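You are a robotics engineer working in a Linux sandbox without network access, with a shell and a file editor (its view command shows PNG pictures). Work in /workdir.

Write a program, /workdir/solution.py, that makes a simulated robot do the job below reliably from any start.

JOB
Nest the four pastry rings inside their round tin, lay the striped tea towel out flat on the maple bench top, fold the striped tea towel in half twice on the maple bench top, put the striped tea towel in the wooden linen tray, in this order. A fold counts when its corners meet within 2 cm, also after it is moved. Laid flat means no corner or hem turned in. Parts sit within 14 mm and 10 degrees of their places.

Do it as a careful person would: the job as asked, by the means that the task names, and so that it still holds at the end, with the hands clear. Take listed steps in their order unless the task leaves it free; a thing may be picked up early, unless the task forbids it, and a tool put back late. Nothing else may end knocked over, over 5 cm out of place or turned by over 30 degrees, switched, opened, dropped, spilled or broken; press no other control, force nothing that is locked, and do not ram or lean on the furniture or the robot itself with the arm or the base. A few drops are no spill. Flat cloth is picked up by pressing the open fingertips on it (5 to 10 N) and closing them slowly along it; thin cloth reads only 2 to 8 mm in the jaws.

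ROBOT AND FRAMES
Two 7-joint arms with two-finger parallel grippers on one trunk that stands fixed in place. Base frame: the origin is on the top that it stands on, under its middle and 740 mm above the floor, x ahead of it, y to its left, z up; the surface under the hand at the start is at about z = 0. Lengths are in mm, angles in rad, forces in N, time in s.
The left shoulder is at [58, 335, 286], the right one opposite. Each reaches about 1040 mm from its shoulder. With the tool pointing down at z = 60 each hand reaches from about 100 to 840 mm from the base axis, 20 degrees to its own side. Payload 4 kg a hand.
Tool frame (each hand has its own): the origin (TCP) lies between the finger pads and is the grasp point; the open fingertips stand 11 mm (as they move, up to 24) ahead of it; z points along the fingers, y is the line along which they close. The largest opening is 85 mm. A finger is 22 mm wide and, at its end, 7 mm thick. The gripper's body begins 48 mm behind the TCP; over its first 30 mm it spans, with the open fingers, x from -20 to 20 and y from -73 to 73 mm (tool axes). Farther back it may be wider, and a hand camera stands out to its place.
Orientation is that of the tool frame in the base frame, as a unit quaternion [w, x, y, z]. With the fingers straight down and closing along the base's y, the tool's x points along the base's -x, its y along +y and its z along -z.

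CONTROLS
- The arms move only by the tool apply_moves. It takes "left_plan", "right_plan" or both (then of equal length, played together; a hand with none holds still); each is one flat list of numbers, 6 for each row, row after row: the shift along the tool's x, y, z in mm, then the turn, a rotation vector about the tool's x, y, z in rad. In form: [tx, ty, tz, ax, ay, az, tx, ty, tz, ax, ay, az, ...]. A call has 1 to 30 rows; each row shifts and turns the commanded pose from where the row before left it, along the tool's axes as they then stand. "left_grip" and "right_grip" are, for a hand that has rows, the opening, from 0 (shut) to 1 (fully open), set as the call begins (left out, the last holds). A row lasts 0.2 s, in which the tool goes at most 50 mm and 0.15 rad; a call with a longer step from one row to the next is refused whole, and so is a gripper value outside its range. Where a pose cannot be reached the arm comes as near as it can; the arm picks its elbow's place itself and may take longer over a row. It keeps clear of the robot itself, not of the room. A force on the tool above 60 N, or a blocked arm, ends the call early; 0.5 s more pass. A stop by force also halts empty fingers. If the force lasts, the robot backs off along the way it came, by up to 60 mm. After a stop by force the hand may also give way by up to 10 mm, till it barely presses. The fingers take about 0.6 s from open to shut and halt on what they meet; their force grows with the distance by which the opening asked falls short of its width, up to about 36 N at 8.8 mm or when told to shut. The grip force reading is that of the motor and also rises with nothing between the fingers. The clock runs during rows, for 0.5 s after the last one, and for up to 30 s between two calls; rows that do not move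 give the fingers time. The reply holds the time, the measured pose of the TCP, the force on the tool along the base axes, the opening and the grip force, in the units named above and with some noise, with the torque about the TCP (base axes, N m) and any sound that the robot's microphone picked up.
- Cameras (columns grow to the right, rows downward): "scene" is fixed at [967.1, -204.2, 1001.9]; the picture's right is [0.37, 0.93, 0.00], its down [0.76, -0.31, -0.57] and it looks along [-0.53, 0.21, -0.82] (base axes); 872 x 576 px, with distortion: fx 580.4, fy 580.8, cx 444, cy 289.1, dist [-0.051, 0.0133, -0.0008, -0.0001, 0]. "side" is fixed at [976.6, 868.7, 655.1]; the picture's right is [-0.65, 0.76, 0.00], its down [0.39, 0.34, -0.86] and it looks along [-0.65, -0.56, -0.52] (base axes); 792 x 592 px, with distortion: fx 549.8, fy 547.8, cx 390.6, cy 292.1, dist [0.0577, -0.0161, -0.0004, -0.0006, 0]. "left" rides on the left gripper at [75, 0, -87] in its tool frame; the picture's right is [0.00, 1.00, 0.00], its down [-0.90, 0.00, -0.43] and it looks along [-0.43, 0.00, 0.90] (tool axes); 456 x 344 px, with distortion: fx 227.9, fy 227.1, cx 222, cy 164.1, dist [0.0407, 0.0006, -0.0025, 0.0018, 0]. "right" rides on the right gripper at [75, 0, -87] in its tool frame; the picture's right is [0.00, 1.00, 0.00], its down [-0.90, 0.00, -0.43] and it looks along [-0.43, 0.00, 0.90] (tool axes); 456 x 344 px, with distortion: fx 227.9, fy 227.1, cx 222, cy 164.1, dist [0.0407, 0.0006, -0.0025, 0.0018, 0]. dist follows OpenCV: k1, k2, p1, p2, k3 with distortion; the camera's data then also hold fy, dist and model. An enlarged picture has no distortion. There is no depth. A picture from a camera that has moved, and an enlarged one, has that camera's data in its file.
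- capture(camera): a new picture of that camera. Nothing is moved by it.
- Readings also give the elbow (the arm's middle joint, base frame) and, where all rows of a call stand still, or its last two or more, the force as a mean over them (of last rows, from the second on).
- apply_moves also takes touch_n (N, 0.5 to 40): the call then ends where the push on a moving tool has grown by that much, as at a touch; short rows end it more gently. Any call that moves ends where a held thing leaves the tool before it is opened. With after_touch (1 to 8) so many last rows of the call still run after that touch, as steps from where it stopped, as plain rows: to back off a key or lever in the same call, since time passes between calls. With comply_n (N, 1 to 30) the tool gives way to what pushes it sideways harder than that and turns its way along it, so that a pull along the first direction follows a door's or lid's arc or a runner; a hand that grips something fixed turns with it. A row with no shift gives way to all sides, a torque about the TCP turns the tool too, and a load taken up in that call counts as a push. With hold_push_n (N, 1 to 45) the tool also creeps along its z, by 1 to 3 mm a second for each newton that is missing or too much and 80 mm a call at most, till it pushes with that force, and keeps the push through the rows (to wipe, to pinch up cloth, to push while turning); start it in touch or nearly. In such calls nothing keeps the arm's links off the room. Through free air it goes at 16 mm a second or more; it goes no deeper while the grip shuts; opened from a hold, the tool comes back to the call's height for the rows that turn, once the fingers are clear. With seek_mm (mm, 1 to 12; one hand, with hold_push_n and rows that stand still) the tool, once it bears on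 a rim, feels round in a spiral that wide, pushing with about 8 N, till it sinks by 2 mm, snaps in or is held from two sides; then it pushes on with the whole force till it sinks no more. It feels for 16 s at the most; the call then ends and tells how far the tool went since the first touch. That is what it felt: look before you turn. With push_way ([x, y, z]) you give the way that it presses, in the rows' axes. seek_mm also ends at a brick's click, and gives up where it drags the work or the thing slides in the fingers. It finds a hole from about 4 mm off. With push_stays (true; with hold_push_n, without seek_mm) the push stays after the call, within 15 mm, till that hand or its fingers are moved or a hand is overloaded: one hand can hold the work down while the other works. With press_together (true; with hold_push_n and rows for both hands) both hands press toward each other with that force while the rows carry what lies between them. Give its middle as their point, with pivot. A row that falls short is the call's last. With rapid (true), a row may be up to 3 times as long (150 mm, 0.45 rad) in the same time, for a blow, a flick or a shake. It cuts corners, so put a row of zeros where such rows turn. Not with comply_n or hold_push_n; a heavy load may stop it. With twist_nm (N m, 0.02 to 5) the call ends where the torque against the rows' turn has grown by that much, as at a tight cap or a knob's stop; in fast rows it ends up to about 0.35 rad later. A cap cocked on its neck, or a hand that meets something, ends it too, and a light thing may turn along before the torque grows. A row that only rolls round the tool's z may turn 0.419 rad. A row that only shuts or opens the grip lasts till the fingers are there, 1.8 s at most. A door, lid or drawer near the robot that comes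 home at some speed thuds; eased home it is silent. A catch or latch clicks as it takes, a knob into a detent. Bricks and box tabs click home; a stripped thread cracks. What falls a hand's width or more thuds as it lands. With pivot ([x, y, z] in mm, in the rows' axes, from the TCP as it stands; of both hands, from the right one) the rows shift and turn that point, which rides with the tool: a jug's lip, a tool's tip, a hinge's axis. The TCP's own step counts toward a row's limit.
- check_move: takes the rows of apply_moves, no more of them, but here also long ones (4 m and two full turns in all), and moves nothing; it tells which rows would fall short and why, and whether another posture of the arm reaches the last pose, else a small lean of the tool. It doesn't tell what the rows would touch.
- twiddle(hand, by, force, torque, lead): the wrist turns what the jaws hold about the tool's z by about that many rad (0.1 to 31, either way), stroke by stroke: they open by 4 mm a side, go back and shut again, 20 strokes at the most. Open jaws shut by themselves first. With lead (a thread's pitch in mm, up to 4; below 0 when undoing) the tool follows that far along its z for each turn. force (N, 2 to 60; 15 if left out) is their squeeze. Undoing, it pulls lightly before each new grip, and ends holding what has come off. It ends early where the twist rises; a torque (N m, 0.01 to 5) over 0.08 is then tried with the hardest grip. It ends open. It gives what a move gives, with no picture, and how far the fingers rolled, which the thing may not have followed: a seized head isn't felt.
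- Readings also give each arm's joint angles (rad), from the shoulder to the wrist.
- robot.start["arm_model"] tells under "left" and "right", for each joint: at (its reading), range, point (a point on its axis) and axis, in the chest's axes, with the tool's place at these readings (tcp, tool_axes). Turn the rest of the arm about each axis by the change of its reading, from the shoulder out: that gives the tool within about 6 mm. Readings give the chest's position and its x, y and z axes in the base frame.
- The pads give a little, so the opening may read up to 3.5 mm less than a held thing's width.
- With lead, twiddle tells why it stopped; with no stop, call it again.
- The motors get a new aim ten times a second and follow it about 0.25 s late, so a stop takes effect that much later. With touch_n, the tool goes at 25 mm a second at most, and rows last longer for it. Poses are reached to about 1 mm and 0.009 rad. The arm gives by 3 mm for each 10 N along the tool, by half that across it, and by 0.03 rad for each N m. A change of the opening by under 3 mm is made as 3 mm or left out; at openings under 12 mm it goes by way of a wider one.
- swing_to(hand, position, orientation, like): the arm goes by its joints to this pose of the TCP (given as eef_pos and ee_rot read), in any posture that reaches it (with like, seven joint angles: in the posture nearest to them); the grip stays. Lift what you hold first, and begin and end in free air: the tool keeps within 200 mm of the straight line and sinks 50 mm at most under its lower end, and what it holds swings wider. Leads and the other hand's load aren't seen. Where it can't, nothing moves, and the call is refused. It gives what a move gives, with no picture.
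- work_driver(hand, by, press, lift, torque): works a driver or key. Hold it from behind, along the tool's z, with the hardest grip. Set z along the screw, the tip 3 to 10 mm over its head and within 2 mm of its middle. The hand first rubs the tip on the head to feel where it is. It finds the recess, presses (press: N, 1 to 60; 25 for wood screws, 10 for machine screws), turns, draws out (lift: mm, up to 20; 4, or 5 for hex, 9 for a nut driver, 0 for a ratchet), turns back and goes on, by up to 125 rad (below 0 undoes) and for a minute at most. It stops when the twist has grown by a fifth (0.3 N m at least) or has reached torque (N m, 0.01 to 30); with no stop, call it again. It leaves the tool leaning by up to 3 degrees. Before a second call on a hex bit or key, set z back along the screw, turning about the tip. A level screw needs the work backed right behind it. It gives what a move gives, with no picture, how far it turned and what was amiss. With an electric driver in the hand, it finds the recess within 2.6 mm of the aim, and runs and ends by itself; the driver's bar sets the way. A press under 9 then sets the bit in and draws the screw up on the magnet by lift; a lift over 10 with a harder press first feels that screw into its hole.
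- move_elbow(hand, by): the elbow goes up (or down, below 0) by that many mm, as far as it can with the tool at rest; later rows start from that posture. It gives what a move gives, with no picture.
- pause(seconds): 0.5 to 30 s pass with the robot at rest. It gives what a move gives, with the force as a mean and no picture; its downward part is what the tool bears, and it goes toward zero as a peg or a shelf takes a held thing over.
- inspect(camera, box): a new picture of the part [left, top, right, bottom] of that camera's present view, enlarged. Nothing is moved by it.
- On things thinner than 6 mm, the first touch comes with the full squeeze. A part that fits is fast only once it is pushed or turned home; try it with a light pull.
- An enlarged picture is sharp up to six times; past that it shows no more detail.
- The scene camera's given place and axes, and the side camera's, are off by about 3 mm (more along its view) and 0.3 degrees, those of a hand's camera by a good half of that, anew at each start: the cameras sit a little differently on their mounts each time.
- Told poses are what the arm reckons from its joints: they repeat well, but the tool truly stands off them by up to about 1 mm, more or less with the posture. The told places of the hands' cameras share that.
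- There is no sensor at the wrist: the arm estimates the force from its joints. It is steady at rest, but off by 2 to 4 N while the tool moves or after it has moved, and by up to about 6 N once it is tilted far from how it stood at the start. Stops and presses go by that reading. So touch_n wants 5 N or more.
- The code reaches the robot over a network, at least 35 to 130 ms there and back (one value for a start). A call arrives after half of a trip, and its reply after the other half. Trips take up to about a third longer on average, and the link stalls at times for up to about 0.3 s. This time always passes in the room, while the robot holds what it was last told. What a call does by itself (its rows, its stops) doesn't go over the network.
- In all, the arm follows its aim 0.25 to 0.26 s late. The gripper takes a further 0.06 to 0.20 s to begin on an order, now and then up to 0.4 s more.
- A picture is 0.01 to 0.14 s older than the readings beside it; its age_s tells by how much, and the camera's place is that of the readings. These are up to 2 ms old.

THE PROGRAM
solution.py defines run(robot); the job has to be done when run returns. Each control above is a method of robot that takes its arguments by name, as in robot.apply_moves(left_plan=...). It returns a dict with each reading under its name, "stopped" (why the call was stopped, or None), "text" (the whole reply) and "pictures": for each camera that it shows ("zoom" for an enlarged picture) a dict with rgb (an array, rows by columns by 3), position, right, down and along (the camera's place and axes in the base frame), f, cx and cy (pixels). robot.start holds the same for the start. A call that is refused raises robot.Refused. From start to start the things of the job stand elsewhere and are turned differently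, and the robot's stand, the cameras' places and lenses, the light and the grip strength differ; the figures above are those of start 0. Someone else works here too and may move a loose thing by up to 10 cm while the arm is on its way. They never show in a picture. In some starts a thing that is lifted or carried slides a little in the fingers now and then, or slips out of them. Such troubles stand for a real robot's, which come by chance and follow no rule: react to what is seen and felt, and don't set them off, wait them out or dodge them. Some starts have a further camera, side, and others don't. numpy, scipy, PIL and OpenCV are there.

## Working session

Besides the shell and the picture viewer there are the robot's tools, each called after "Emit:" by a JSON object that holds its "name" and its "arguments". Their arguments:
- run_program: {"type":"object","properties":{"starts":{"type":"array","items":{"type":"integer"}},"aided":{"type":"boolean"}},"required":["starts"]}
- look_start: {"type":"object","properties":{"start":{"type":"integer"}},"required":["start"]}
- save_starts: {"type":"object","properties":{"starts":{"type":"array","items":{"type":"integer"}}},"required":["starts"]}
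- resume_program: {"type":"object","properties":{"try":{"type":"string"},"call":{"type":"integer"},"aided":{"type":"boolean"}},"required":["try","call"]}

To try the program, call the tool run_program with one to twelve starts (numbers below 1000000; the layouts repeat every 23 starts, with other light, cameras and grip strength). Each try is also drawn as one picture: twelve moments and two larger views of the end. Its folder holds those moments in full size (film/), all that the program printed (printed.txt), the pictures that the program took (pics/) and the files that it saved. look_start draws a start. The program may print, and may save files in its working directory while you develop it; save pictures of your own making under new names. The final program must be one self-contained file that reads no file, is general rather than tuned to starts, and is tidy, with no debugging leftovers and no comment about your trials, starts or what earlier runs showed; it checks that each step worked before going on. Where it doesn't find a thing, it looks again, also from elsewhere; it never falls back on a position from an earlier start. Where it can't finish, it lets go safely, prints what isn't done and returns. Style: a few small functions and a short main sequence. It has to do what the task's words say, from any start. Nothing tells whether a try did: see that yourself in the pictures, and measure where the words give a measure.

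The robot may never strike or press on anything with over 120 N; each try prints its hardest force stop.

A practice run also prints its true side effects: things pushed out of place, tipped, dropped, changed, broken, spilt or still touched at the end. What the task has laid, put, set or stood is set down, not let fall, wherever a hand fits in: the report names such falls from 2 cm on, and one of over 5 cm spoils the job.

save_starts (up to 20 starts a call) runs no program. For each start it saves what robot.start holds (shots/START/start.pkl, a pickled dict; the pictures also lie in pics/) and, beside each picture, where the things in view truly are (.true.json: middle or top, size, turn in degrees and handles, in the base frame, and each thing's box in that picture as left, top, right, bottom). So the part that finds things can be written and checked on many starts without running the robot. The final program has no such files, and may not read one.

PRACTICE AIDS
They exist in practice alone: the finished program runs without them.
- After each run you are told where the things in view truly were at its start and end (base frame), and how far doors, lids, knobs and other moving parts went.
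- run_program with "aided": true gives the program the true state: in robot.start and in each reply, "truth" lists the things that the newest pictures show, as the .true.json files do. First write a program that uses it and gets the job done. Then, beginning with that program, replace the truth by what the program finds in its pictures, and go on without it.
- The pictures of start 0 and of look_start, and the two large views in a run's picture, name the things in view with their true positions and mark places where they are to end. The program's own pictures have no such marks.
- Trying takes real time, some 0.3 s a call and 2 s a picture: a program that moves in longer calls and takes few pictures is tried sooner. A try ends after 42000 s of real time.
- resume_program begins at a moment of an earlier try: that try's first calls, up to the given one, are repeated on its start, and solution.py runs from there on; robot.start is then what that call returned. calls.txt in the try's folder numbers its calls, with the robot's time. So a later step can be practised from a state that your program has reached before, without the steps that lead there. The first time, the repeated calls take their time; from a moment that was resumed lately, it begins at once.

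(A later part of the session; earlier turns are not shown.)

```bash
cd /workdir; ls runs | grep '^080'; for s in 164 173 169; do echo == $s; cut -c1-220 runs/080_start$s/log.txt | grep -v -i 'ring' | tail -60; cat runs/080_start$s/printed.txt | tail -5; done
```

```text
080_start164
080_start165
080_start166
080_start167
080_start168
080_start169
080_start170
080_start171
080_start172
080_start173
080_start174
080_start175
== 164
[454|686]    mv l[346,176,22] F[-1,1,9] w56.9/2.0 j[0.2,0.6,-0.3] r[348,40,24] F[1,-1,3] w56.3/0.2 j[1.0,0.8,0.2] 5
[455|688]    mv l[346,176,22] F[-2,0,8] w56.9/2.0 j[0.2,0.6,-0.3] r[348,40,23] F[0,-2,8] w56.3/1.5 j[1.0,0.8,0.2] 5
[456|694]    mv l[420,113,23] F[0,3,10] w53.6/1.3 j[0.5,0.7,-0.0] r[552,98,23] F[-2,-4,9] w56.9/2.3 j[0.7,1.1,-0.1] 30
[457|695]    mv l[421,105,23] F[-1,3,6] w53.3/1.8 j[0.6,0.7,0.0] r[556,104,23] F[-1,-2,8] w56.9/1.7 j[0.7,1.1,-0.1] 1
[458|696]    mv l[419,104,28] F[0,-2,0] w56.0/0.0 j[0.6,0.7,0.0] r[555,104,26] F[0,0,0] w56.0/0.0 j[0.7,1.1,-0.1] 1
[459|697]    mv l[419,104,28] F[0,-2,0] w66.1/0.1 j[0.6,0.7,0.0] r[555,104,26] F[0,0,0] w66.1/0.0 j[0.7,1.1,-0.1] 1
[460|699]    mv l[420,105,97] F[-1,0,0] w66.1/0.1 j[0.6,0.5,0.0] r[555,104,95] F[0,0,-1] w66.1/0.0 j[0.7,1.0,-0.1] 3
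[461|700]    mv l[420,104,120] F[1,0,0] w66.1/0.0 j[0.6,0.5,0.0] r[554,104,119] F[0,0,1] w66.1/0.0 j[0.7,1.0,-0.1] 1
[462|704]    mv l[446,105,384] F[1,0,0] w85.1/0.1 j[0.3,0.3,-0.3] r[400,-439,332] F[0,1,-1] w66.1/0.1 j[-0.2,0.1,0.1] 14
[463|704] SEEN open 0 top 0 area 0.22 miss [0,3,11,0] len [201,167,209,172] mid [203,167] rag 10 pairs 0,0 all 0 T [[0,0,0],[0,0,0],[0,0,0],[0,0,0]] S [[576,190],[375,188],[367,22],[577,18]]
[463|704] < edge_places {left:[[594.0, 166.1],[397.2, 164.7]],right:[[594.0, 41.6],[381.0, 45.7]]}
[463|704] STEP take_overhang
[464|708]    mv l[605,231,-1] F[-1,-1,-2] w61.9/0.0 j[-0.5,1.5,-0.5] r[604,-23,-4] F[-1,-1,0] w61.9/0.0 j[-0.1,1.4,-0.4] 15
[465|711]    mv l[595,170,35] F[0,-1,-3] w61.9/0.2 j[-0.4,1.4,-0.5] r[596,37,36] F[0,-1,1] w61.9/0.2 j[-0.0,1.4,-0.4] 14
[466|713]    mv l[597,178,28] F[-1,-1,-1] w40.0/0.1 j[-0.4,1.4,-0.5] r[598,30,28] F[-2,-2,0] w40.3/0.1 j[-0.1,1.4,-0.4] 1
[467|714]    mv l[599,184,20] F[-2,-2,-1] w20.0/0.0 j[-0.4,1.4,-0.5] r[598,24,19] F[-2,-1,0] w20.3/0.0 j[-0.1,1.4,-0.4] 1
[468|716]    mv l[599,186,13] F[-1,0,1] w5.6/5.4 j[-0.4,1.4,-0.5] r[599,22,14] F[-1,0,3] w5.2/4.8 j[-0.1,1.4,-0.4] 1
[469|721]    mv l[599,186,12] F[-1,0,1] w5.9/5.3 j[-0.4,1.4,-0.5] r[599,22,14] F[-1,0,3] w5.2/5.1 j[-0.1,1.4,-0.4] 1
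[469|721] GRIP 5.90 5.20
[469|721] STEP move_folded
[470|729]    mv l[261,-132,278] F[0,0,-3] w4.0/39.9 j[-0.1,0.7,-1.2] r[232,-284,282] F[0,0,0] w4.9/3.7 j[-1.7,0.4,-1.1] 30
[471|730]    mv l[250,-153,279] F[-1,0,-1] w4.0/39.8 j[-0.1,0.7,-1.2] r[219,-305,282] F[-1,0,-1] w4.9/3.9 j[-1.8,0.4,-1.1] 4
[472|735]    mv l[509,-210,42] F[0,-2,-1] w4.0/39.8 j[0.4,1.2,-0.4] r[477,-359,42] F[-2,-1,3] w5.2/4.3 j[-0.8,1.0,-0.4] 20
[472|735] STEP withdraw
[473|737]    mv l[509,-210,50] F[0,0,-2] w36.0/0.0 j[0.4,1.2,-0.4] r[477,-359,50] F[0,-2,0] w36.0/0.0 j[-0.8,1.0,-0.4] 5
[474|739]    mv l[521,-184,148] F[-1,0,-2] w36.0/0.1 j[0.4,1.1,-0.4] r[478,-387,148] F[-2,-2,0] w36.0/0.1 j[-0.8,0.8,-0.4] 8
[475|744]    mv l[298,639,331] F[-1,-2,0] w85.1/0.0 j[-0.6,0.2,0.5] 19
[476|746]    mv r[402,-289,424] F[-2,1,1] w85.1/0.1 j[-0.3,0.1,-0.4] 9
[477|746] < measure_wooden Rect([400.0, -268.0] -12.0 [320, 260]) TRUE None
[478|748]    mv l[300,640,330] F[1,0,0] w85.1/0.1 j[-0.6,0.2,0.4] r[400,-268,306] F[0,2,0] w85.1/0.0 j[-0.2,0.1,-0.4] 4
[479|748] SEEN open 0 top 0 area 0.26 miss [6,2,1,3] len [232,164,238,174] mid [233,174] rag 6 pairs 0,0 all 0 T [[0,0,0],[0,0,0],[0,0,0],[0,0,0]] S [[529,-203],[301,-160],[264,-319],[495,-374]]
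[479|748] STEP pat_corners
[480|750]    mv r[486,-357,40] F[1,-1,1] w3.2/0.0 j[-0.3,0.7,-0.4] 8
[481|752]    mv r[486,-357,34] F[0,-1,8] w3.2/0.1 j[-0.3,0.7,-0.3] 5
[482|753]    mv r[486,-357,56] F[0,0,-2] w3.2/0.0 j[-0.3,0.7,-0.4] 1
[483|754]    mv r[491,-367,40] F[1,0,2] w3.2/0.0 j[-0.3,0.7,-0.3] 5
[484|756]    mv r[492,-367,33] F[-1,0,6] w3.2/0.1 j[-0.3,0.7,-0.3] 5
[485|757]    mv r[492,-367,33] F[0,0,8] w3.2/0.0 j[-0.3,0.7,-0.3] 5
[486|758]    mv r[490,-367,55] F[2,0,-2] w3.2/0.0 j[-0.3,0.7,-0.4] 1
[487|759]    mv l[300,640,330] F[0,1,1] w85.1/0.0 j[-0.6,0.2,0.5] 1
[488|760]    mv r[491,-367,120] F[1,1,1] w3.2/0.1 j[-0.4,0.6,-0.4] 2
[489|762]    mv r[404,-290,424] F[0,-2,-1] w85.1/0.1 j[-0.3,0.1,-0.4] 8
[490|762] < measure_wooden Rect([400.0, -268.0] -12.0 [320, 260]) TRUE None
[491|764]    mv l[300,640,330] F[0,1,0] w85.1/0.0 j[-0.6,0.2,0.4] r[400,-268,305] F[1,1,0] w85.1/0.0 j[-0.2,0.1,-0.4] 4
[492|764] SEEN open 0 top 0 area 0.26 miss [5,1,0,3] len [232,164,237,174] mid [232,174] rag 6 pairs 0,0 all 0 T [[0,0,0],[0,0,0],[0,0,0],[0,0,0]] S [[529,-203],[301,-159],[265,-318],[496,-373]]
[492|764] < top_shortfall 13.52
[492|764] STAGE tray []
[493|765]    mv r[402,-290,424] F[-2,-1,0] w85.1/0.1 j[-0.2,0.1,-0.4] 4
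[494|765] < measure_wooden Rect([402.0, -268.0] -12.0 [320, 260]) TRUE None
[494|765] STEP slide_tray
[495|769]    mv r[429,-144,62] F[-2,0,0] w30.1/0.1 j[0.2,0.6,-0.4] 10
[496|770]    mv r[429,-144,40] F[-1,0,1] w30.1/0.1 j[0.2,0.7,-0.3] 5
[497|771]    mv r[429,-144,39] F[-1,0,1] w7.2/40.0 j[0.2,0.7,-0.3] 1
[498|774]    mv r[359,-241,39] F[3,1,0] w6.8/40.0 j[0.1,0.6,-0.3] 8
[499|774]    mv r[359,-241,39] F[2,0,0] w23.6/0.2 j[0.1,0.6,-0.3] 1
[500|775]    mv r[360,-241,120] F[0,0,0] w23.6/0.1 j[-0.1,0.4,-0.5] 2
[501|778]    mv r[404,-290,423] F[-1,0,-1] w85.1/0.0 j[-0.3,0.1,-0.5] 8
[502|778] < measure_wooden Rect([336.0, -366.0] -12.0 [320, 260]) TRUE None
[503|780]    mv l[300,640,330] F[0,0,-1] w85.1/0.0 j[-0.6,0.2,0.5] r[401,-439,330] F[0,0,-1] w85.1/0.1 j[-0.6,0.1,-0.3] 4
[503|780] real 4129.73
== 173
[503|778]    mv l[354,173,30] F[1,0,1] w56.3/0.1 j[0.2,0.6,-0.4] r[355,37,30] F[1,-2,1] w56.0/0.0 j[1.0,0.7,0.1] 15
[504|779]    mv l[354,174,23] F[0,0,3] w56.3/0.2 j[0.2,0.6,-0.4] r[355,37,23] F[1,-3,8] w56.3/0.8 j[1.0,0.8,0.1] 5
[505|781]    mv l[354,173,23] F[-1,1,8] w57.0/1.8 j[0.2,0.6,-0.4] r[355,37,23] F[1,-3,8] w56.3/1.6 j[1.0,0.8,0.1] 5
[506|788]    mv l[420,106,23] F[1,2,8] w57.0/1.0 j[0.6,0.7,0.0] r[556,105,23] F[0,-4,10] w57.3/2.2 j[0.6,1.1,-0.3] 30
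[507|788]    mv l[419,105,27] F[0,0,-2] w56.3/0.1 j[0.6,0.7,0.0] r[556,105,24] F[2,-2,1] w56.0/0.0 j[0.6,1.1,-0.3] 1
[508|790]    mv l[419,105,26] F[0,1,-1] w66.6/0.0 j[0.6,0.7,0.0] r[556,104,24] F[2,-2,0] w65.9/0.1 j[0.6,1.1,-0.3] 1
[509|791]    mv l[419,106,98] F[0,1,0] w66.6/0.1 j[0.6,0.5,0.1] r[556,104,95] F[2,-1,-3] w65.9/0.0 j[0.6,1.0,-0.3] 3
[510|792]    mv l[419,105,119] F[2,-2,-3] w66.6/0.1 j[0.6,0.5,0.1] r[556,104,118] F[2,-2,-1] w65.9/0.1 j[0.6,1.0,-0.3] 1
[511|795]    mv l[445,106,384] F[0,1,-1] w85.1/0.2 j[0.3,0.3,-0.3] r[402,-442,329] F[2,-1,-1] w65.9/0.0 j[-0.4,0.1,-0.1] 14
[512|795] SEEN open 0 top 0 area 0.23 miss [0,1,3,0] len [199,166,206,168] mid [203,171] rag 5 pairs 0,0 all 0 T [[0,0,0],[0,0,0],[0,0,0],[0,0,0]] S [[576,189],[377,191],[371,25],[576,20]]
[512|795] < edge_places {left:[[594.0, 164.6],[395.4, 166.5]],right:[[594.0, 44.2],[382.8, 48.3]]}
[512|795] STEP take_overhang
[513|800]    mv l[607,229,-2] F[-3,0,1] w62.4/0.2 j[-0.5,1.5,-0.5] r[606,-20,-2] F[2,1,1] w62.1/0.1 j[-0.2,1.5,-0.5] 15
[514|804]    mv l[595,169,35] F[-3,0,1] w62.4/0.1 j[-0.4,1.4,-0.5] r[595,40,36] F[4,0,0] w62.1/0.0 j[-0.1,1.4,-0.6] 14
[515|805]    mv l[597,176,27] F[-2,0,2] w40.3/0.0 j[-0.4,1.4,-0.5] r[597,32,27] F[2,1,0] w40.0/0.1 j[-0.1,1.4,-0.6] 1
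[516|806]    mv l[598,182,19] F[-2,1,0] w20.5/0.1 j[-0.4,1.4,-0.5] r[598,27,19] F[2,2,0] w19.8/0.0 j[-0.1,1.4,-0.6] 1
[517|808]    mv l[599,185,13] F[-4,1,1] w9.9/7.4 j[-0.4,1.4,-0.5] r[599,24,14] F[2,2,0] w8.3/0.1 j[-0.1,1.4,-0.6] 1
[518|809]    mv l[599,184,14] F[-4,0,2] w4.8/28.7 j[-0.4,1.4,-0.5] r[599,26,16] F[2,3,3] w4.5/22.4 j[-0.1,1.4,-0.6] 1
[518|809] GRIP 4.80 4.50
[518|809] STEP move_folded
[519|816]    mv l[240,-133,280] F[-3,0,1] w4.5/28.5 j[-0.2,0.7,-1.4] r[242,-285,283] F[3,3,0] w4.5/21.5 j[-1.6,0.7,-1.4] 30
[520|817]    mv l[229,-154,281] F[-2,-1,-1] w4.5/28.7 j[-0.1,0.7,-1.3] r[230,-306,283] F[3,5,-1] w4.5/21.4 j[-1.7,0.7,-1.4] 4
[521|822]    mv l[493,-157,41] F[-3,-4,0] w4.5/28.7 j[0.3,1.1,-0.3] r[495,-305,42] F[0,3,1] w4.5/22.5 j[-0.7,1.1,-0.6] 20
[521|822] STEP withdraw
[522|823]    mv l[494,-155,49] F[-3,2,1] w36.5/0.1 j[0.3,1.1,-0.3] r[495,-305,50] F[2,1,-1] w36.5/0.0 j[-0.7,1.1,-0.6] 5
[523|826]    mv l[501,-128,147] F[-2,-1,-2] w36.5/0.0 j[0.3,0.9,-0.3] r[502,-333,148] F[2,0,-1] w36.5/0.1 j[-0.7,0.9,-0.6] 8
[524|830]    mv l[299,638,330] F[1,0,0] w84.8/0.0 j[-0.5,0.2,0.5] 17
[525|833]    mv r[402,-289,424] F[2,-2,0] w85.1/0.1 j[-0.3,0.1,-0.5] 10
[526|833] < measure_wooden Rect([400.0, -232.0] 0.0 [320, 260]) TRUE None
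[527|836]    mv l[299,640,330] F[2,0,0] w84.8/0.1 j[-0.5,0.2,0.5] r[400,-233,306] F[1,-1,0] w85.1/0.0 j[-0.2,0.2,-0.6] 4
[528|836] SEEN open 0 top 0 area 0.27 miss [5,3,3,3] len [231,170,238,176] mid [235,174] rag 4 pairs 0,0 all 0 T [[0,0,0],[0,0,0],[0,0,0],[0,0,0]] S [[514,-144],[282,-146],[277,-316],[515,-320]]
[528|836] STEP pat_corners
[529|838]    mv r[502,-304,40] F[1,-1,0] w4.5/0.2 j[-0.3,0.8,-0.5] 9
[530|840]    mv r[502,-304,34] F[1,-1,8] w4.5/0.1 j[-0.3,0.8,-0.5] 5
[531|841]    mv r[501,-304,55] F[2,-1,0] w4.5/0.1 j[-0.3,0.7,-0.5] 1
[532|842]    mv r[510,-315,40] F[2,-2,0] w4.5/0.1 j[-0.3,0.8,-0.5] 5
[533|844]    mv r[511,-315,33] F[-2,-2,10] w4.8/0.3 j[-0.3,0.8,-0.5] 5
[534|845]    mv r[510,-315,53] F[2,-1,-1] w4.5/0.0 j[-0.3,0.8,-0.5] 1
[535|845]    mv l[300,641,331] F[2,1,0] w85.1/0.0 j[-0.5,0.2,0.5] 1
[536|847]    mv r[510,-315,120] F[2,-1,0] w4.5/0.1 j[-0.4,0.6,-0.6] 2
[537|849]    mv r[403,-289,424] F[2,-2,0] w85.1/0.1 j[-0.4,0.1,-0.5] 8
[538|849] < measure_wooden Rect([400.0, -232.0] 0.0 [320, 260]) TRUE None
[539|851]    mv l[300,640,330] F[-1,0,0] w84.8/0.0 j[-0.5,0.2,0.5] r[400,-231,306] F[1,-2,1] w85.1/0.1 j[-0.3,0.2,-0.7] 4
[540|851] SEEN open 0 top 0 area 0.27 miss [6,2,3,6] len [233,168,241,178] mid [236,175] rag 4 pairs 0,0 all 0 T [[0,0,0],[0,0,0],[0,0,0],[0,0,0]] S [[515,-143],[282,-147],[277,-315],[518,-321]]
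[540|851] < top_shortfall 15.70
[540|851] STAGE tray []
[541|852]    mv r[403,-291,424] F[3,-1,0] w85.1/0.1 j[-0.4,0.1,-0.6] 4
[542|852] < measure_wooden Rect([400.0, -234.0] 0.0 [320, 260]) TRUE None
[542|852] STEP slide_tray
[543|856]    mv r[400,-108,61] F[1,0,-2] w29.4/0.1 j[0.2,0.7,-0.5] 10
[544|857]    mv r[400,-108,39] F[3,-2,-1] w29.4/0.1 j[0.3,0.7,-0.4] 5
[545|858]    mv r[400,-108,39] F[2,0,1] w6.7/29.0 j[0.3,0.7,-0.4] 1
[546|860]    mv r[336,-180,39] F[4,0,-1] w7.0/28.5 j[0.2,0.6,-0.4] 7
[547|862]    mv r[336,-180,40] F[3,-1,-1] w23.7/0.0 j[0.2,0.6,-0.4] 1
[548|862]    mv r[335,-179,120] F[1,-2,-1] w23.7/0.1 j[0.0,0.4,-0.6] 2
[549|863]    mv r[335,-180,120] F[0,-1,-1] w23.7/0.1 j[0.0,0.4,-0.6] 1
[550|866]    mv r[403,-290,424] F[1,-2,-1] w85.1/0.0 j[-0.4,0.1,-0.6] 8
[551|866] < measure_wooden Rect([338.0, -310.0] 0.0 [320, 260]) TRUE None
[552|868]    mv l[300,640,330] F[1,0,-1] w84.8/0.0 j[-0.5,0.2,0.5] r[401,-439,330] F[3,0,1] w85.1/0.0 j[-0.7,0.1,-0.5] 4
[552|868] real 4299.24
== 169
[534|850] STEP slide_cloth
[535|854]    mv l[349,176,30] F[0,0,-1] w55.4/0.1 j[0.2,0.6,-0.4] r[348,38,28] F[-1,0,-1] w56.4/0.1 j[1.1,0.8,0.2] 14
[536|856]    mv l[350,176,23] F[0,0,9] w56.4/2.5 j[0.2,0.6,-0.4] r[349,38,22] F[0,-4,7] w56.8/2.0 j[1.1,0.8,0.2] 5
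[537|862]    mv l[420,114,23] F[-1,2,10] w56.4/2.4 j[0.5,0.7,-0.0] r[553,99,23] F[-1,-2,8] w56.8/2.1 j[0.7,1.1,-0.1] 30
[538|863]    mv l[421,106,23] F[-1,1,8] w56.1/1.2 j[0.6,0.7,0.0] r[556,104,22] F[-2,-2,7] w56.8/1.3 j[0.7,1.1,-0.1] 1
[539|864]    mv l[420,106,28] F[1,-1,0] w55.4/0.1 j[0.6,0.7,0.0] r[556,104,25] F[0,-1,-1] w56.4/0.1 j[0.7,1.1,-0.1] 1
[540|865]    mv l[420,106,27] F[1,0,0] w65.7/0.1 j[0.6,0.7,0.0] r[556,104,25] F[-1,-1,-1] w66.3/0.1 j[0.7,1.1,-0.1] 1
[541|867]    mv l[420,105,98] F[-1,-1,0] w65.7/0.1 j[0.6,0.5,0.0] r[556,104,96] F[2,0,0] w66.3/0.0 j[0.7,1.0,-0.1] 3
[542|867]    mv l[420,106,120] F[0,-1,-1] w65.7/0.0 j[0.6,0.5,0.0] r[555,103,119] F[-2,1,-1] w66.3/0.1 j[0.7,1.0,-0.1] 1
[543|871]    mv l[445,105,383] F[0,-2,0] w85.1/0.0 j[0.3,0.3,-0.3] r[404,-440,331] F[0,0,1] w66.3/0.0 j[-0.2,0.1,0.1] 14
[544|871] SEEN open 0 top 0 area 0.23 miss [1,2,7,1] len [204,170,209,167] mid [205,170] rag 6 pairs 0,0 all 0 T [[0,0,0],[0,0,0],[0,0,0],[0,0,0]] S [[576,191],[372,192],[368,22],[576,24]]
[544|871] < edge_places {left:[[594.0, 167.5],[389.5, 167.5]],right:[[594.0, 48.4],[380.4, 46.1]]}
[544|871] STEP take_overhang
[545|874]    mv l[605,229,-3] F[-1,-1,1] w62.4/0.0 j[-0.5,1.5,-0.5] r[605,-15,-2] F[0,-1,1] w62.4/0.0 j[-0.1,1.4,-0.4] 15
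[546|878]    mv l[595,171,35] F[0,-1,-1] w62.4/0.2 j[-0.4,1.4,-0.6] r[595,44,35] F[0,-2,-1] w62.4/0.1 j[-0.0,1.4,-0.5] 14
[547|879]    mv l[597,180,28] F[0,-1,1] w40.3/0.1 j[-0.4,1.4,-0.6] r[597,36,28] F[-1,-2,0] w40.3/0.2 j[-0.0,1.4,-0.5] 1
[548|881]    mv l[599,184,18] F[-1,-1,0] w20.1/0.2 j[-0.4,1.4,-0.5] r[598,31,19] F[0,-2,0] w20.5/0.1 j[-0.1,1.4,-0.4] 1
[549|882]    mv l[598,187,14] F[-2,-2,3] w6.3/10.2 j[-0.4,1.4,-0.5] r[599,28,14] F[-2,-3,0] w8.9/0.1 j[-0.1,1.4,-0.4] 1
[550|888]    mv l[598,187,14] F[-2,-2,3] w6.3/10.3 j[-0.4,1.4,-0.5] r[599,30,16] F[-1,-2,2] w4.3/27.0 j[-0.1,1.4,-0.4] 1
[550|888] GRIP 6.30 4.30
[550|888] STEP move_folded
[551|895]    mv l[257,-135,280] F[0,-4,0] w5.9/7.3 j[-0.1,0.7,-1.2] r[231,-282,281] F[-1,0,0] w4.0/26.2 j[-1.7,0.4,-1.1] 30
[552|896]    mv l[245,-156,280] F[-2,-2,0] w5.9/7.5 j[-0.1,0.7,-1.2] r[219,-303,281] F[0,-2,0] w4.0/26.6 j[-1.8,0.4,-1.1] 4
[553|901]    mv l[508,-204,42] F[-2,-4,0] w5.9/7.9 j[0.4,1.2,-0.4] r[482,-349,42] F[0,0,2] w4.3/26.6 j[-0.8,1.0,-0.4] 20
[553|901] STEP withdraw
[554|902]    mv l[509,-204,50] F[-1,-2,0] w36.0/0.1 j[0.4,1.2,-0.4] r[482,-350,50] F[0,-2,-1] w36.3/0.1 j[-0.8,1.0,-0.4] 5
[555|905]    mv l[520,-179,147] F[0,-3,0] w36.0/0.1 j[0.4,1.0,-0.4] r[484,-379,148] F[-1,-1,-1] w36.3/0.0 j[-0.8,0.8,-0.4] 8
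[556|910]    mv l[297,641,329] F[0,0,0] w85.1/0.0 j[-0.6,0.2,0.4] 19
[557|912]    mv r[404,-290,425] F[-1,1,0] w85.1/0.0 j[-0.2,0.1,-0.4] 9
[558|912] < measure_wooden Rect([402.0, -262.0] -10.0 [320, 260]) TRUE None
[559|914]    mv l[300,640,330] F[-1,-1,0] w85.1/0.2 j[-0.6,0.2,0.4] r[402,-262,306] F[-1,-1,0] w85.1/0.0 j[-0.2,0.1,-0.4] 4
[560|914] SEEN open 0 top 0 area 0.26 miss [10,1,1,4] len [230,166,236,169] mid [235,172] rag 8 pairs 0,0 all 0 T [[0,0,0],[0,0,0],[0,0,0],[0,0,0]] S [[526,-205],[300,-162],[265,-323],[496,-371]]
[560|914] STEP pat_corners
[561|917]    mv r[486,-355,40] F[1,-1,-1] w5.0/0.0 j[-0.3,0.7,-0.3] 8
[562|918]    mv r[486,-355,34] F[-1,-1,8] w5.0/0.1 j[-0.3,0.7,-0.3] 5
[563|919]    mv r[485,-354,56] F[0,0,0] w5.0/0.1 j[-0.3,0.7,-0.4] 1
[564|920]    mv r[492,-366,40] F[1,-1,0] w5.0/0.0 j[-0.3,0.7,-0.3] 5
[565|922]    mv r[492,-365,34] F[-1,-1,9] w5.0/0.1 j[-0.3,0.7,-0.3] 5
[566|923]    mv r[493,-366,55] F[2,0,-1] w5.0/0.1 j[-0.3,0.7,-0.4] 1
[567|924]    mv l[300,640,330] F[-1,-1,0] w85.1/0.0 j[-0.6,0.2,0.4] 1
[568|925]    mv r[492,-366,121] F[1,-1,0] w5.0/0.0 j[-0.4,0.6,-0.4] 2
[569|927]    mv r[403,-289,423] F[1,-1,-1] w85.1/0.0 j[-0.2,0.1,-0.4] 8
[570|927] < measure_wooden Rect([402.0, -262.0] -10.0 [320, 260]) TRUE None
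[571|929]    mv l[299,640,330] F[-1,-1,0] w85.1/0.1 j[-0.6,0.2,0.4] r[402,-262,306] F[-1,-1,0] w85.1/0.0 j[-0.2,0.1,-0.4] 4
[572|929] SEEN open 0 top 0 area 0.26 miss [9,0,0,4] len [230,166,235,169] mid [235,172] rag 7 pairs 0,0 all 0 T [[0,0,0],[0,0,0],[0,0,0],[0,0,0]] S [[526,-205],[301,-162],[266,-324],[496,-371]]
[572|929] < top_shortfall 10.57
[572|929] STAGE tray []
[573|930]    mv r[402,-290,425] F[0,1,0] w85.1/0.0 j[-0.2,0.1,-0.4] 4
[574|930] < measure_wooden Rect([402.0, -262.0] -10.0 [320, 260]) TRUE None
[574|930] STEP slide_tray
[575|934]    mv r[423,-138,60] F[0,1,2] w30.0/0.0 j[0.2,0.6,-0.4] 10
[576|935]    mv r[423,-138,39] F[0,0,0] w30.0/0.2 j[0.3,0.7,-0.3] 5
[577|936]    mv r[423,-138,39] F[0,-1,2] w6.9/39.9 j[0.3,0.7,-0.3] 1
[578|938]    mv r[359,-230,39] F[1,3,0] w7.3/40.2 j[0.1,0.6,-0.3] 8
[579|940]    mv r[359,-230,39] F[-1,2,0] w23.8/0.1 j[0.1,0.6,-0.3] 1
[580|940]    mv r[358,-230,120] F[0,0,0] w23.8/0.1 j[-0.0,0.4,-0.5] 2
[581|943]    mv r[403,-290,423] F[0,1,-1] w85.1/0.0 j[-0.3,0.1,-0.5] 8
[582|943] < measure_wooden Rect([340.0, -356.0] -10.0 [320, 260]) TRUE None
[583|945]    mv l[300,640,330] F[0,-1,0] w85.1/0.1 j[-0.6,0.2,0.4] r[400,-441,329] F[1,-1,0] w85.1/0.1 j[-0.6,0.1,-0.3] 4
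[583|945] real 4992.67
```

```bash
cd /workdir; cat dev/endq.py; cat dev/tm.py; cat dev/q7.py; cat src/27_cloth.py
```

```text
import numpy as np,sys
E={164:([[431,-458,7],[431,-458,13],[431,-470,12],[422,-452,17]],(334,-363),(337,-365),(332,-360)),
165:([[485,-314,17],[490,-314,9],[487,-312,8],[483,-313,7]],(356,-270),(354,-264),(347,-270)),
166:([[492,-432,8],[489,-428,7],[489,-435,15],[492,-436,10]],(379,-353),(374,-349),(371,-344)),
167:([[463,-480,14],[468,-482,11],[462,-480,9],[460,-475,7]],(349,-401),(350,-396),(346,-391)),
168:([[428,-485,13],[428,-489,9],[432,-487,8],[430,-484,7]],(342,-379),(334,-379),(329,-374)),
169:([[428,-462,7],[434,-461,7],[435,-465,8],[430,-458,12]],(336,-363),(341,-355),(335,-351)),
170:([[431,-489,16],[434,-494,10],[432,-492,9],[430,-491,7]],(340,-389),(334,-389),(328,-384)),
171:([[486,-360,15],[494,-361,10],[492,-360,8],[491,-354,7]],(371,-291),(370,-287),(364,-282)),
172:([[428,-475,17],[431,-478,13],[430,-482,9],[426,-475,7]],(333,-377),(335,-371),(331,-372)),
173:([[448,-384,7],[454,-379,8],[453,-393,7],[444,-379,13]],(337,-309),(335,-306),(331,-299)),
174:([[483,-382,16],[486,-385,14],[487,-382,8],[484,-375,7]],(382,-290),(380,-290),(374,-285)),
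175:([[500,-351,16],[508,-354,12],[503,-354,9],[502,-350,7]],(386,-278),(386,-276),(381,-271))}
for s,(c,t,tr,t0) in E.items():
    c=np.array(c,float); D=np.linalg.norm(c[:,None]-c,axis=-1).max(); d=np.linalg.norm(c[:,None,:2]-c[:,:2],axis=-1).max()
    print(s,f'3D {D:.1f} 2D {d:.1f}','towel-tray',np.subtract(t,tr),round(np.linalg.norm(np.subtract(t,tr)),1),'tray moved',np.subtract(tr,t0),'towel-tray0',round(np.linalg.norm(np.subtract(t,t0)),1))
"""montage of logged pictures: tm.py out cols width run:n,n,n run:n ..."""
import sys,os; sys.path.insert(0,'/workdir/dev')
from off import *
def towel_truth(p):
    for o in p.get('truth') or []:
        if 'own_corners' in o: return np.array(o['own_corners'])
def show(run,n,w,mark=True):
    p=L(run,n); im=bgr(p); s=w/im.shape[1]
    im=cv2.resize(im,None,fx=s,fy=s,interpolation=cv2.INTER_AREA)
    c=towel_truth(p)
    if c is not None and mark:
        for i,u in enumerate(project(p,c)*s):
            u=tuple(np.clip(u,-999,2999).astype(int).tolist()); cv2.circle(im,u,2,(0,0,255),-1); cv2.putText(im,str(i),(u[0]+4,u[1]-4),0,0.45,(0,0,255),1)
    cv2.putText(im,f"{run.split('start')[1]}:{n}",(3,14),0,0.5,(0,255,255),1)
    return im
if __name__=='__main__':
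    out,cols,w=sys.argv[1],int(sys.argv[2]),int(sys.argv[3]); ims=[]
    for a in sys.argv[4:]:
        run,ns=a.split(':')
        if ns in('scene','left','right','all'):
            ns=[int(f[1:-4]) for f in sorted(os.listdir('/workdir/runs/'+run)) if f.endswith('.pkl') and int(f[1:-4])>5 and ns in('all',L(run,int(f[1:-4]))['camera'])]
        else: ns=[int(n) for n in ns.split(',')]
        ims+=[show(run,n,w) for n in ns]
    mont(ims,cols,'/workdir/v/'+out+'.png')

for _n in ('turn_to_edge', 'take_overhang', 'withdraw', 'nudge', 'take_up_again', 'lay_anew', 'pat_corners'): _step(_n)
_trace('top_shortfall', 0); _trace('stripe_inset', 0); _trace('edge_places', 0)
_fmt0 = _fmt
def _fmt(v): return '' if isinstance(v, (Sheet, Cloth, Bench)) else _fmt0(v)
_nudge = nudge
def nudge(bot, sheet, shift, turn): log('NUDGE', shift, np.degrees(turn)); _nudge(bot, sheet, shift, turn)
_mf = move_folded
def move_folded(bot, *a):
    _mf(bot, *a)
    if _S.get('truth'): state(bot, f"held w{bot.opening('left')},{bot.opening('right')}")
_to = take_overhang
def take_overhang(bot, *a): _to(bot, *a); log('GRIP', bot.opening('left'), bot.opening('right'))


Cloth = namedtuple("Cloth", "plan mask outline")
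Sheet = namedtuple("Sheet", "cloth corners hems missing")  # from the far left corner and the left hem on, anticlockwise


def find_cloth(picture, z):
    plan = Plan([picture], (110, -620), (BENCH_FRONT, 560), z, 1.5)
    mask = towel_mask(plan)
    if mask.sum() * plan.step ** 2 < 4000:
        return None
    contour = max(cv2.findContours(mask.astype(np.uint8), cv2.RETR_EXTERNAL, cv2.CHAIN_APPROX_NONE)[0], key=len)[:, 0]
    return Cloth(plan, mask, plan.points[contour[:, 1], contour[:, 0]])


def cloth_area(cloth):
    return cloth.mask.sum() * cloth.plan.step ** 2


def cloth_near(cloth, at, radius):
    points = cloth.plan.points[cloth.mask]
    return points[norm(points - at) < radius]


def cloth_tip(cloth, score):
    """The outline's point with the highest score, and the direction from it into the cloth."""
    tip = cloth.outline[np.argmax(score)]
    return tip, unit(cloth_near(cloth, tip, 60).mean(0) - tip)


def free_corner(cloth, y):
    """The point of a heap, in the left hand's easy reach, that sticks out most and is most like a square corner."""
    filled = cv2.filter2D(cloth.mask.astype(np.float32), -1, disc(30 / cloth.plan.step).astype(np.float32))
    share = cloth.plan.read(filled, cloth.outline) / disc(30 / cloth.plan.step).sum()
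    awkward = np.abs(norm(cloth.outline - SHOULDERS["left"][:2]) - 480) > 240
    awkward |= (cloth.outline[:, 0] > BENCH_FRONT - 4) | (np.abs(cloth.outline[:, 1] - y) > TOWEL_LONG / 2 + 40)
    out = norm(cloth.outline - cloth.plan.points[cloth.mask].mean(0))
    return cloth_tip(cloth, out - 300 * np.abs(share - 0.25) - 200 * awkward)


def hem_line(outline, a, b, first, last):
    """A point on, and the direction of, the outline along the given stretch of the way from a to b."""
    along, aside = ((outline - a) @ np.array([unit(b - a), across(unit(b - a))]).T).T
    points = outline[(along > first) & (along < last) & (np.abs(aside) < 50)]
    if len(points) < 8:
        return a, unit(b - a)
    line = cv2.fitLine(points.astype(np.float32), cv2.DIST_L1, 0, 0.01, 0.01).ravel().astype(float)
    return line[2:], line[:2]


def crossing(one, other):
    return one[0] + one[1] * ((other[0] - one[0]) @ across(other[1])) / (one[1] @ across(other[1]) + 1e-9)


def fit_sheet(cloth):
    """Cloth as a four-sided sheet: where its hems would meet, their middles, and how much of each corner is missing."""
    outline = cloth.outline
    angle = (np.radians(cv2.minAreaRect(outline.astype(np.float32))[2]) + np.pi / 4) % (np.pi / 2) - np.pi / 4
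    corners = [outline[np.argmax(outline @ heading(angle + np.pi / 4 + k * np.pi / 2))] for k in range(4)]
    for _ in range(2):
        corners = [crossing(*(hem_line(outline, a, b, 25, 0.45 * norm(b - a))
                              for b in (corners[k - 1], corners[k - 3]))) for k, a in enumerate(corners)]
    hems = [crossing(hem_line(outline, a, b, 0.35 * norm(b - a), 0.65 * norm(b - a)),
                     ((a + b) / 2, across(unit(b - a)))) for a, b in zip(corners, corners[1:] + corners)]
    return Sheet(cloth, np.array(corners), np.array(hems), np.array([norm(outline - at).min() for at in corners]))


def side_lengths(sheet):
    return norm(sheet.corners - sheet.hems) + norm(np.roll(sheet.corners, -1, 0) - sheet.hems)


def raggedness(sheet):
    """How far the cloth's outline strays from the sheet's hems, inward or outward."""
    hems = np.stack([sheet.corners, sheet.hems], 1).reshape(-1, 2).astype(np.float32)
    return max(abs(cv2.pointPolygonTest(hems, point, True)) for point in sheet.cloth.outline.tolist())


def stripe_direction(cloth, at, radius):
    """The way the stripes run around a place."""
    blue = cv2.GaussianBlur(cloth.plan.masks["blue"].astype(np.float32), (0, 0), 2)
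    slopes = np.stack(np.gradient(blue), -1)[norm(cloth.plan.points - at) < radius]
    return np.linalg.eigh(slopes.T @ slopes)[1][:, 0]


def first_stripe(cloth, hem, inward):
    """How far in from a point on a long hem the first whole stripe runs."""
    steps = np.arange(22, 110, 0.5)
    strip = hem + steps[:, None, None] * inward + np.arange(-12, 13, 3)[:, None] * across(inward)
    labels, count = ndimage.label(cloth.plan.read(cloth.plan.masks["blue"], strip).mean(1) > 0.5)
    return steps[labels == 1].mean() if count else np.inf
```

```bash
cd /workdir; python3 dev/sum9.py 080 2>&1 | cut -c1-400 | head -120; grep -n -i -B8 -A8 'left the tool' runs/080_start169/log.txt | cut -c1-220
```

```text
080 164 |163 t400 H I (16,9,7,2 a0.72) t344 t363 H I (9,7,4,2 a0.35) t439 H I (3,4,18,1) D (5,4,25,2) + O (0,4,12,2 a0.79) D (8,4,20,6) s2 (9,4,6,5) F1@569 F2 T =780
080 165 |160 t482 H I (0,10,3,9 a0.87) D (1,12,7,7 a0.92) + O (0,4,2,9 a0.79) D (5,4,2,12) s3 (5,3,0,3) F1@352 F2 T =562
080 166 |152 t480 H I (4,16,3,0 a0.64) t435 H I (4,6,2,0 a0.90) D (6,6,2,3) + O (0,5,6,0 a0.78) D (5,7,6,8) F1@420 F2 T =633
080 167 |158 t416 H I (0,10,6,0 a0.93) D (1,7,7,2) + O (0,3,4,0 a0.80) D (4,4,5,5) F1@334 F2 T =560
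080 168 |195 t470 H I (2,4,4,3 a0.94) D (0,10,3,2) + O (0,5,3,0 a0.74) D (3,2,4,5) F1@372 F2 T =582
080 169 |157 t448 H I (1,6,7,2 a0.91) D (2,4,8,3) + O (0,18,9,0 a0.79) D (6,17,7,4) s1 (7,3,8,3) F1@359 F2 !commanded pose is now the measured one |413 t232 t215 t314 t484 H I (8,1,0,1 a0.92) D (10,2,4,2) + I (9,4,1,1 a0.93) D (9,2,5,3) F1@741 F2 T =945
080 170 |150 t485 H I (0,3,2,3 a0.91) D (0,2,2,5) F1@257 F2 T =473
080 171 |135 t450 H I (1,4,11,7 a0.93) D (1,2,11,5) + O (1,1,8,1 a0.80) D (5,2,8,5) F1@297 F2 T =508
080 172 |189 t426 H I (0,5,4,2 a0.91) D (1,3,2,1) F1@301 F2 T =514
080 173 |149 t424 H I (8,2,30,2) D (11,3,29,2) t452 H I (1,3,13,1) D (3,3,14,1) + O (0,2,13,1 a0.79) D (5,3,14,5) s2 (6,2,12,4) t414 H I (9,6,5,14 a0.84) t476 H I (5,6,5,6) D (4,4,9,7) F1@656 F2 T =868
080 174 |146 t419 H I (1,5,10,0 a0.88) D (0,6,15,1) + O (1,14,5,1 a0.82) D (4,5,6,4) F1@304 F2 T =506
080 175 |143 t406 H I (0,5,31,2 a0.92) D (2,3,27,2) + O (1,2,3,1 a0.80) D (6,2,4,5) F1@324 F2 T =540
351-[284|402]    mv l[444,106,384] F[-1,-1,0] w85.1/0.0 j[0.3,0.3,-0.3] r[401,-440,331] F[1,-2,-2] w50.5/0.1 j[-0.3,0.1,-0.0] 13
352-[285|402] SEEN open 0 top 0 area 0.46 miss [1,2,8,2] len [300,239,302,240] mid [300,234] rag 4 pairs 0,0 all 0 T [[0,0,0],[0,0,0],[0,0,0],[0,0,0]] S [[576,225],[276,228],[275,-11],[577,-14]]
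353-[285|402] < edge_places {left:[[594.0, 201.3],[293.3, 203.8]],right:[[594.0, 9.7],[290.3, 12.8]]}
354-[285|402] STEP take_overhang
355-[286|406]    mv l[605,265,-3] F[0,-1,1] w62.4/0.1 j[-0.5,1.5,-0.5] r[606,-53,-1] F[0,-3,0] w62.4/0.0 j[-0.2,1.5,-0.5] 15
356-[287|409]    mv l[595,206,36] F[-1,-2,1] w62.4/0.0 j[-0.5,1.4,-0.5] r[595,5,36] F[-1,-3,-2] w62.4/0.1 j[-0.1,1.4,-0.5] 14
357-[288|410]    mv l[598,213,27] F[-1,-2,1] w40.3/0.1 j[-0.5,1.4,-0.5] r[597,-2,27] F[-2,-2,0] w40.3/0.1 j[-0.2,1.4,-0.5] 1
358-[289|412]    mv l[598,218,19] F[0,-2,2] w20.5/0.0 j[-0.5,1.4,-0.5] r[599,-8,19] F[0,-3,1] w20.5/0.0 j[-0.2,1.4,-0.5] 1
359:[290|413]    mv l[599,222,13] F[-1,-1,2] w8.9/0.0 j[-0.5,1.4,-0.5] r[599,-10,13] F[-2,-3,1] w8.2/0.0 j[-0.2,1.4,-0.5] 1 stopped in row 1 (right hand): the held thing left the tool; the commanded pose is now the measu
360:[290|413] PRINT Beginning again with the towel: stopped in row 1 (right hand): the held thing left the tool; the commanded pose is now the measured one
361-[290|413] STEP take_up_again
362-[290|413] STEP spread_towel
363-[291|414]    mv l[599,222,121] F[-2,-2,2] w8.9/0.0 j[-0.5,1.3,-0.5] r[598,-10,120] F[-1,-4,1] w8.2/0.2 j[-0.2,1.2,-0.6] 3
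364-[292|418]    mv l[410,48,385] F[-1,0,0] w85.1/0.0 j[0.5,0.3,-0.3] r[401,-442,329] F[-1,0,0] w8.2/0.0 j[-0.4,0.1,-0.1] 13
365-[293|418] SEEN open 0 top 0 area 0.47 miss [0,2,8,2] len [302,242,303,241] mid [302,237] rag 6 pairs 0,0 all 0 T [[0,0,0],[0,0,0],[0,0,0],[0,0,0]] S [[576,226],[275,230],[274,-12],[577,-15]]
366-[294|421]    mv l[305,198,26] F[0,-1,-1] w56.4/0.1 j[0.5,0.6,-0.1] 11
367-[295|422]    mv l[305,198,22] F[-2,0,9] w56.8/1.8 j[0.5,0.6,-0.0] 5
368-[296|424]    mv l[306,197,24] F[0,1,10] w44.9/2.7 j[0.5,0.6,-0.0] 1
```

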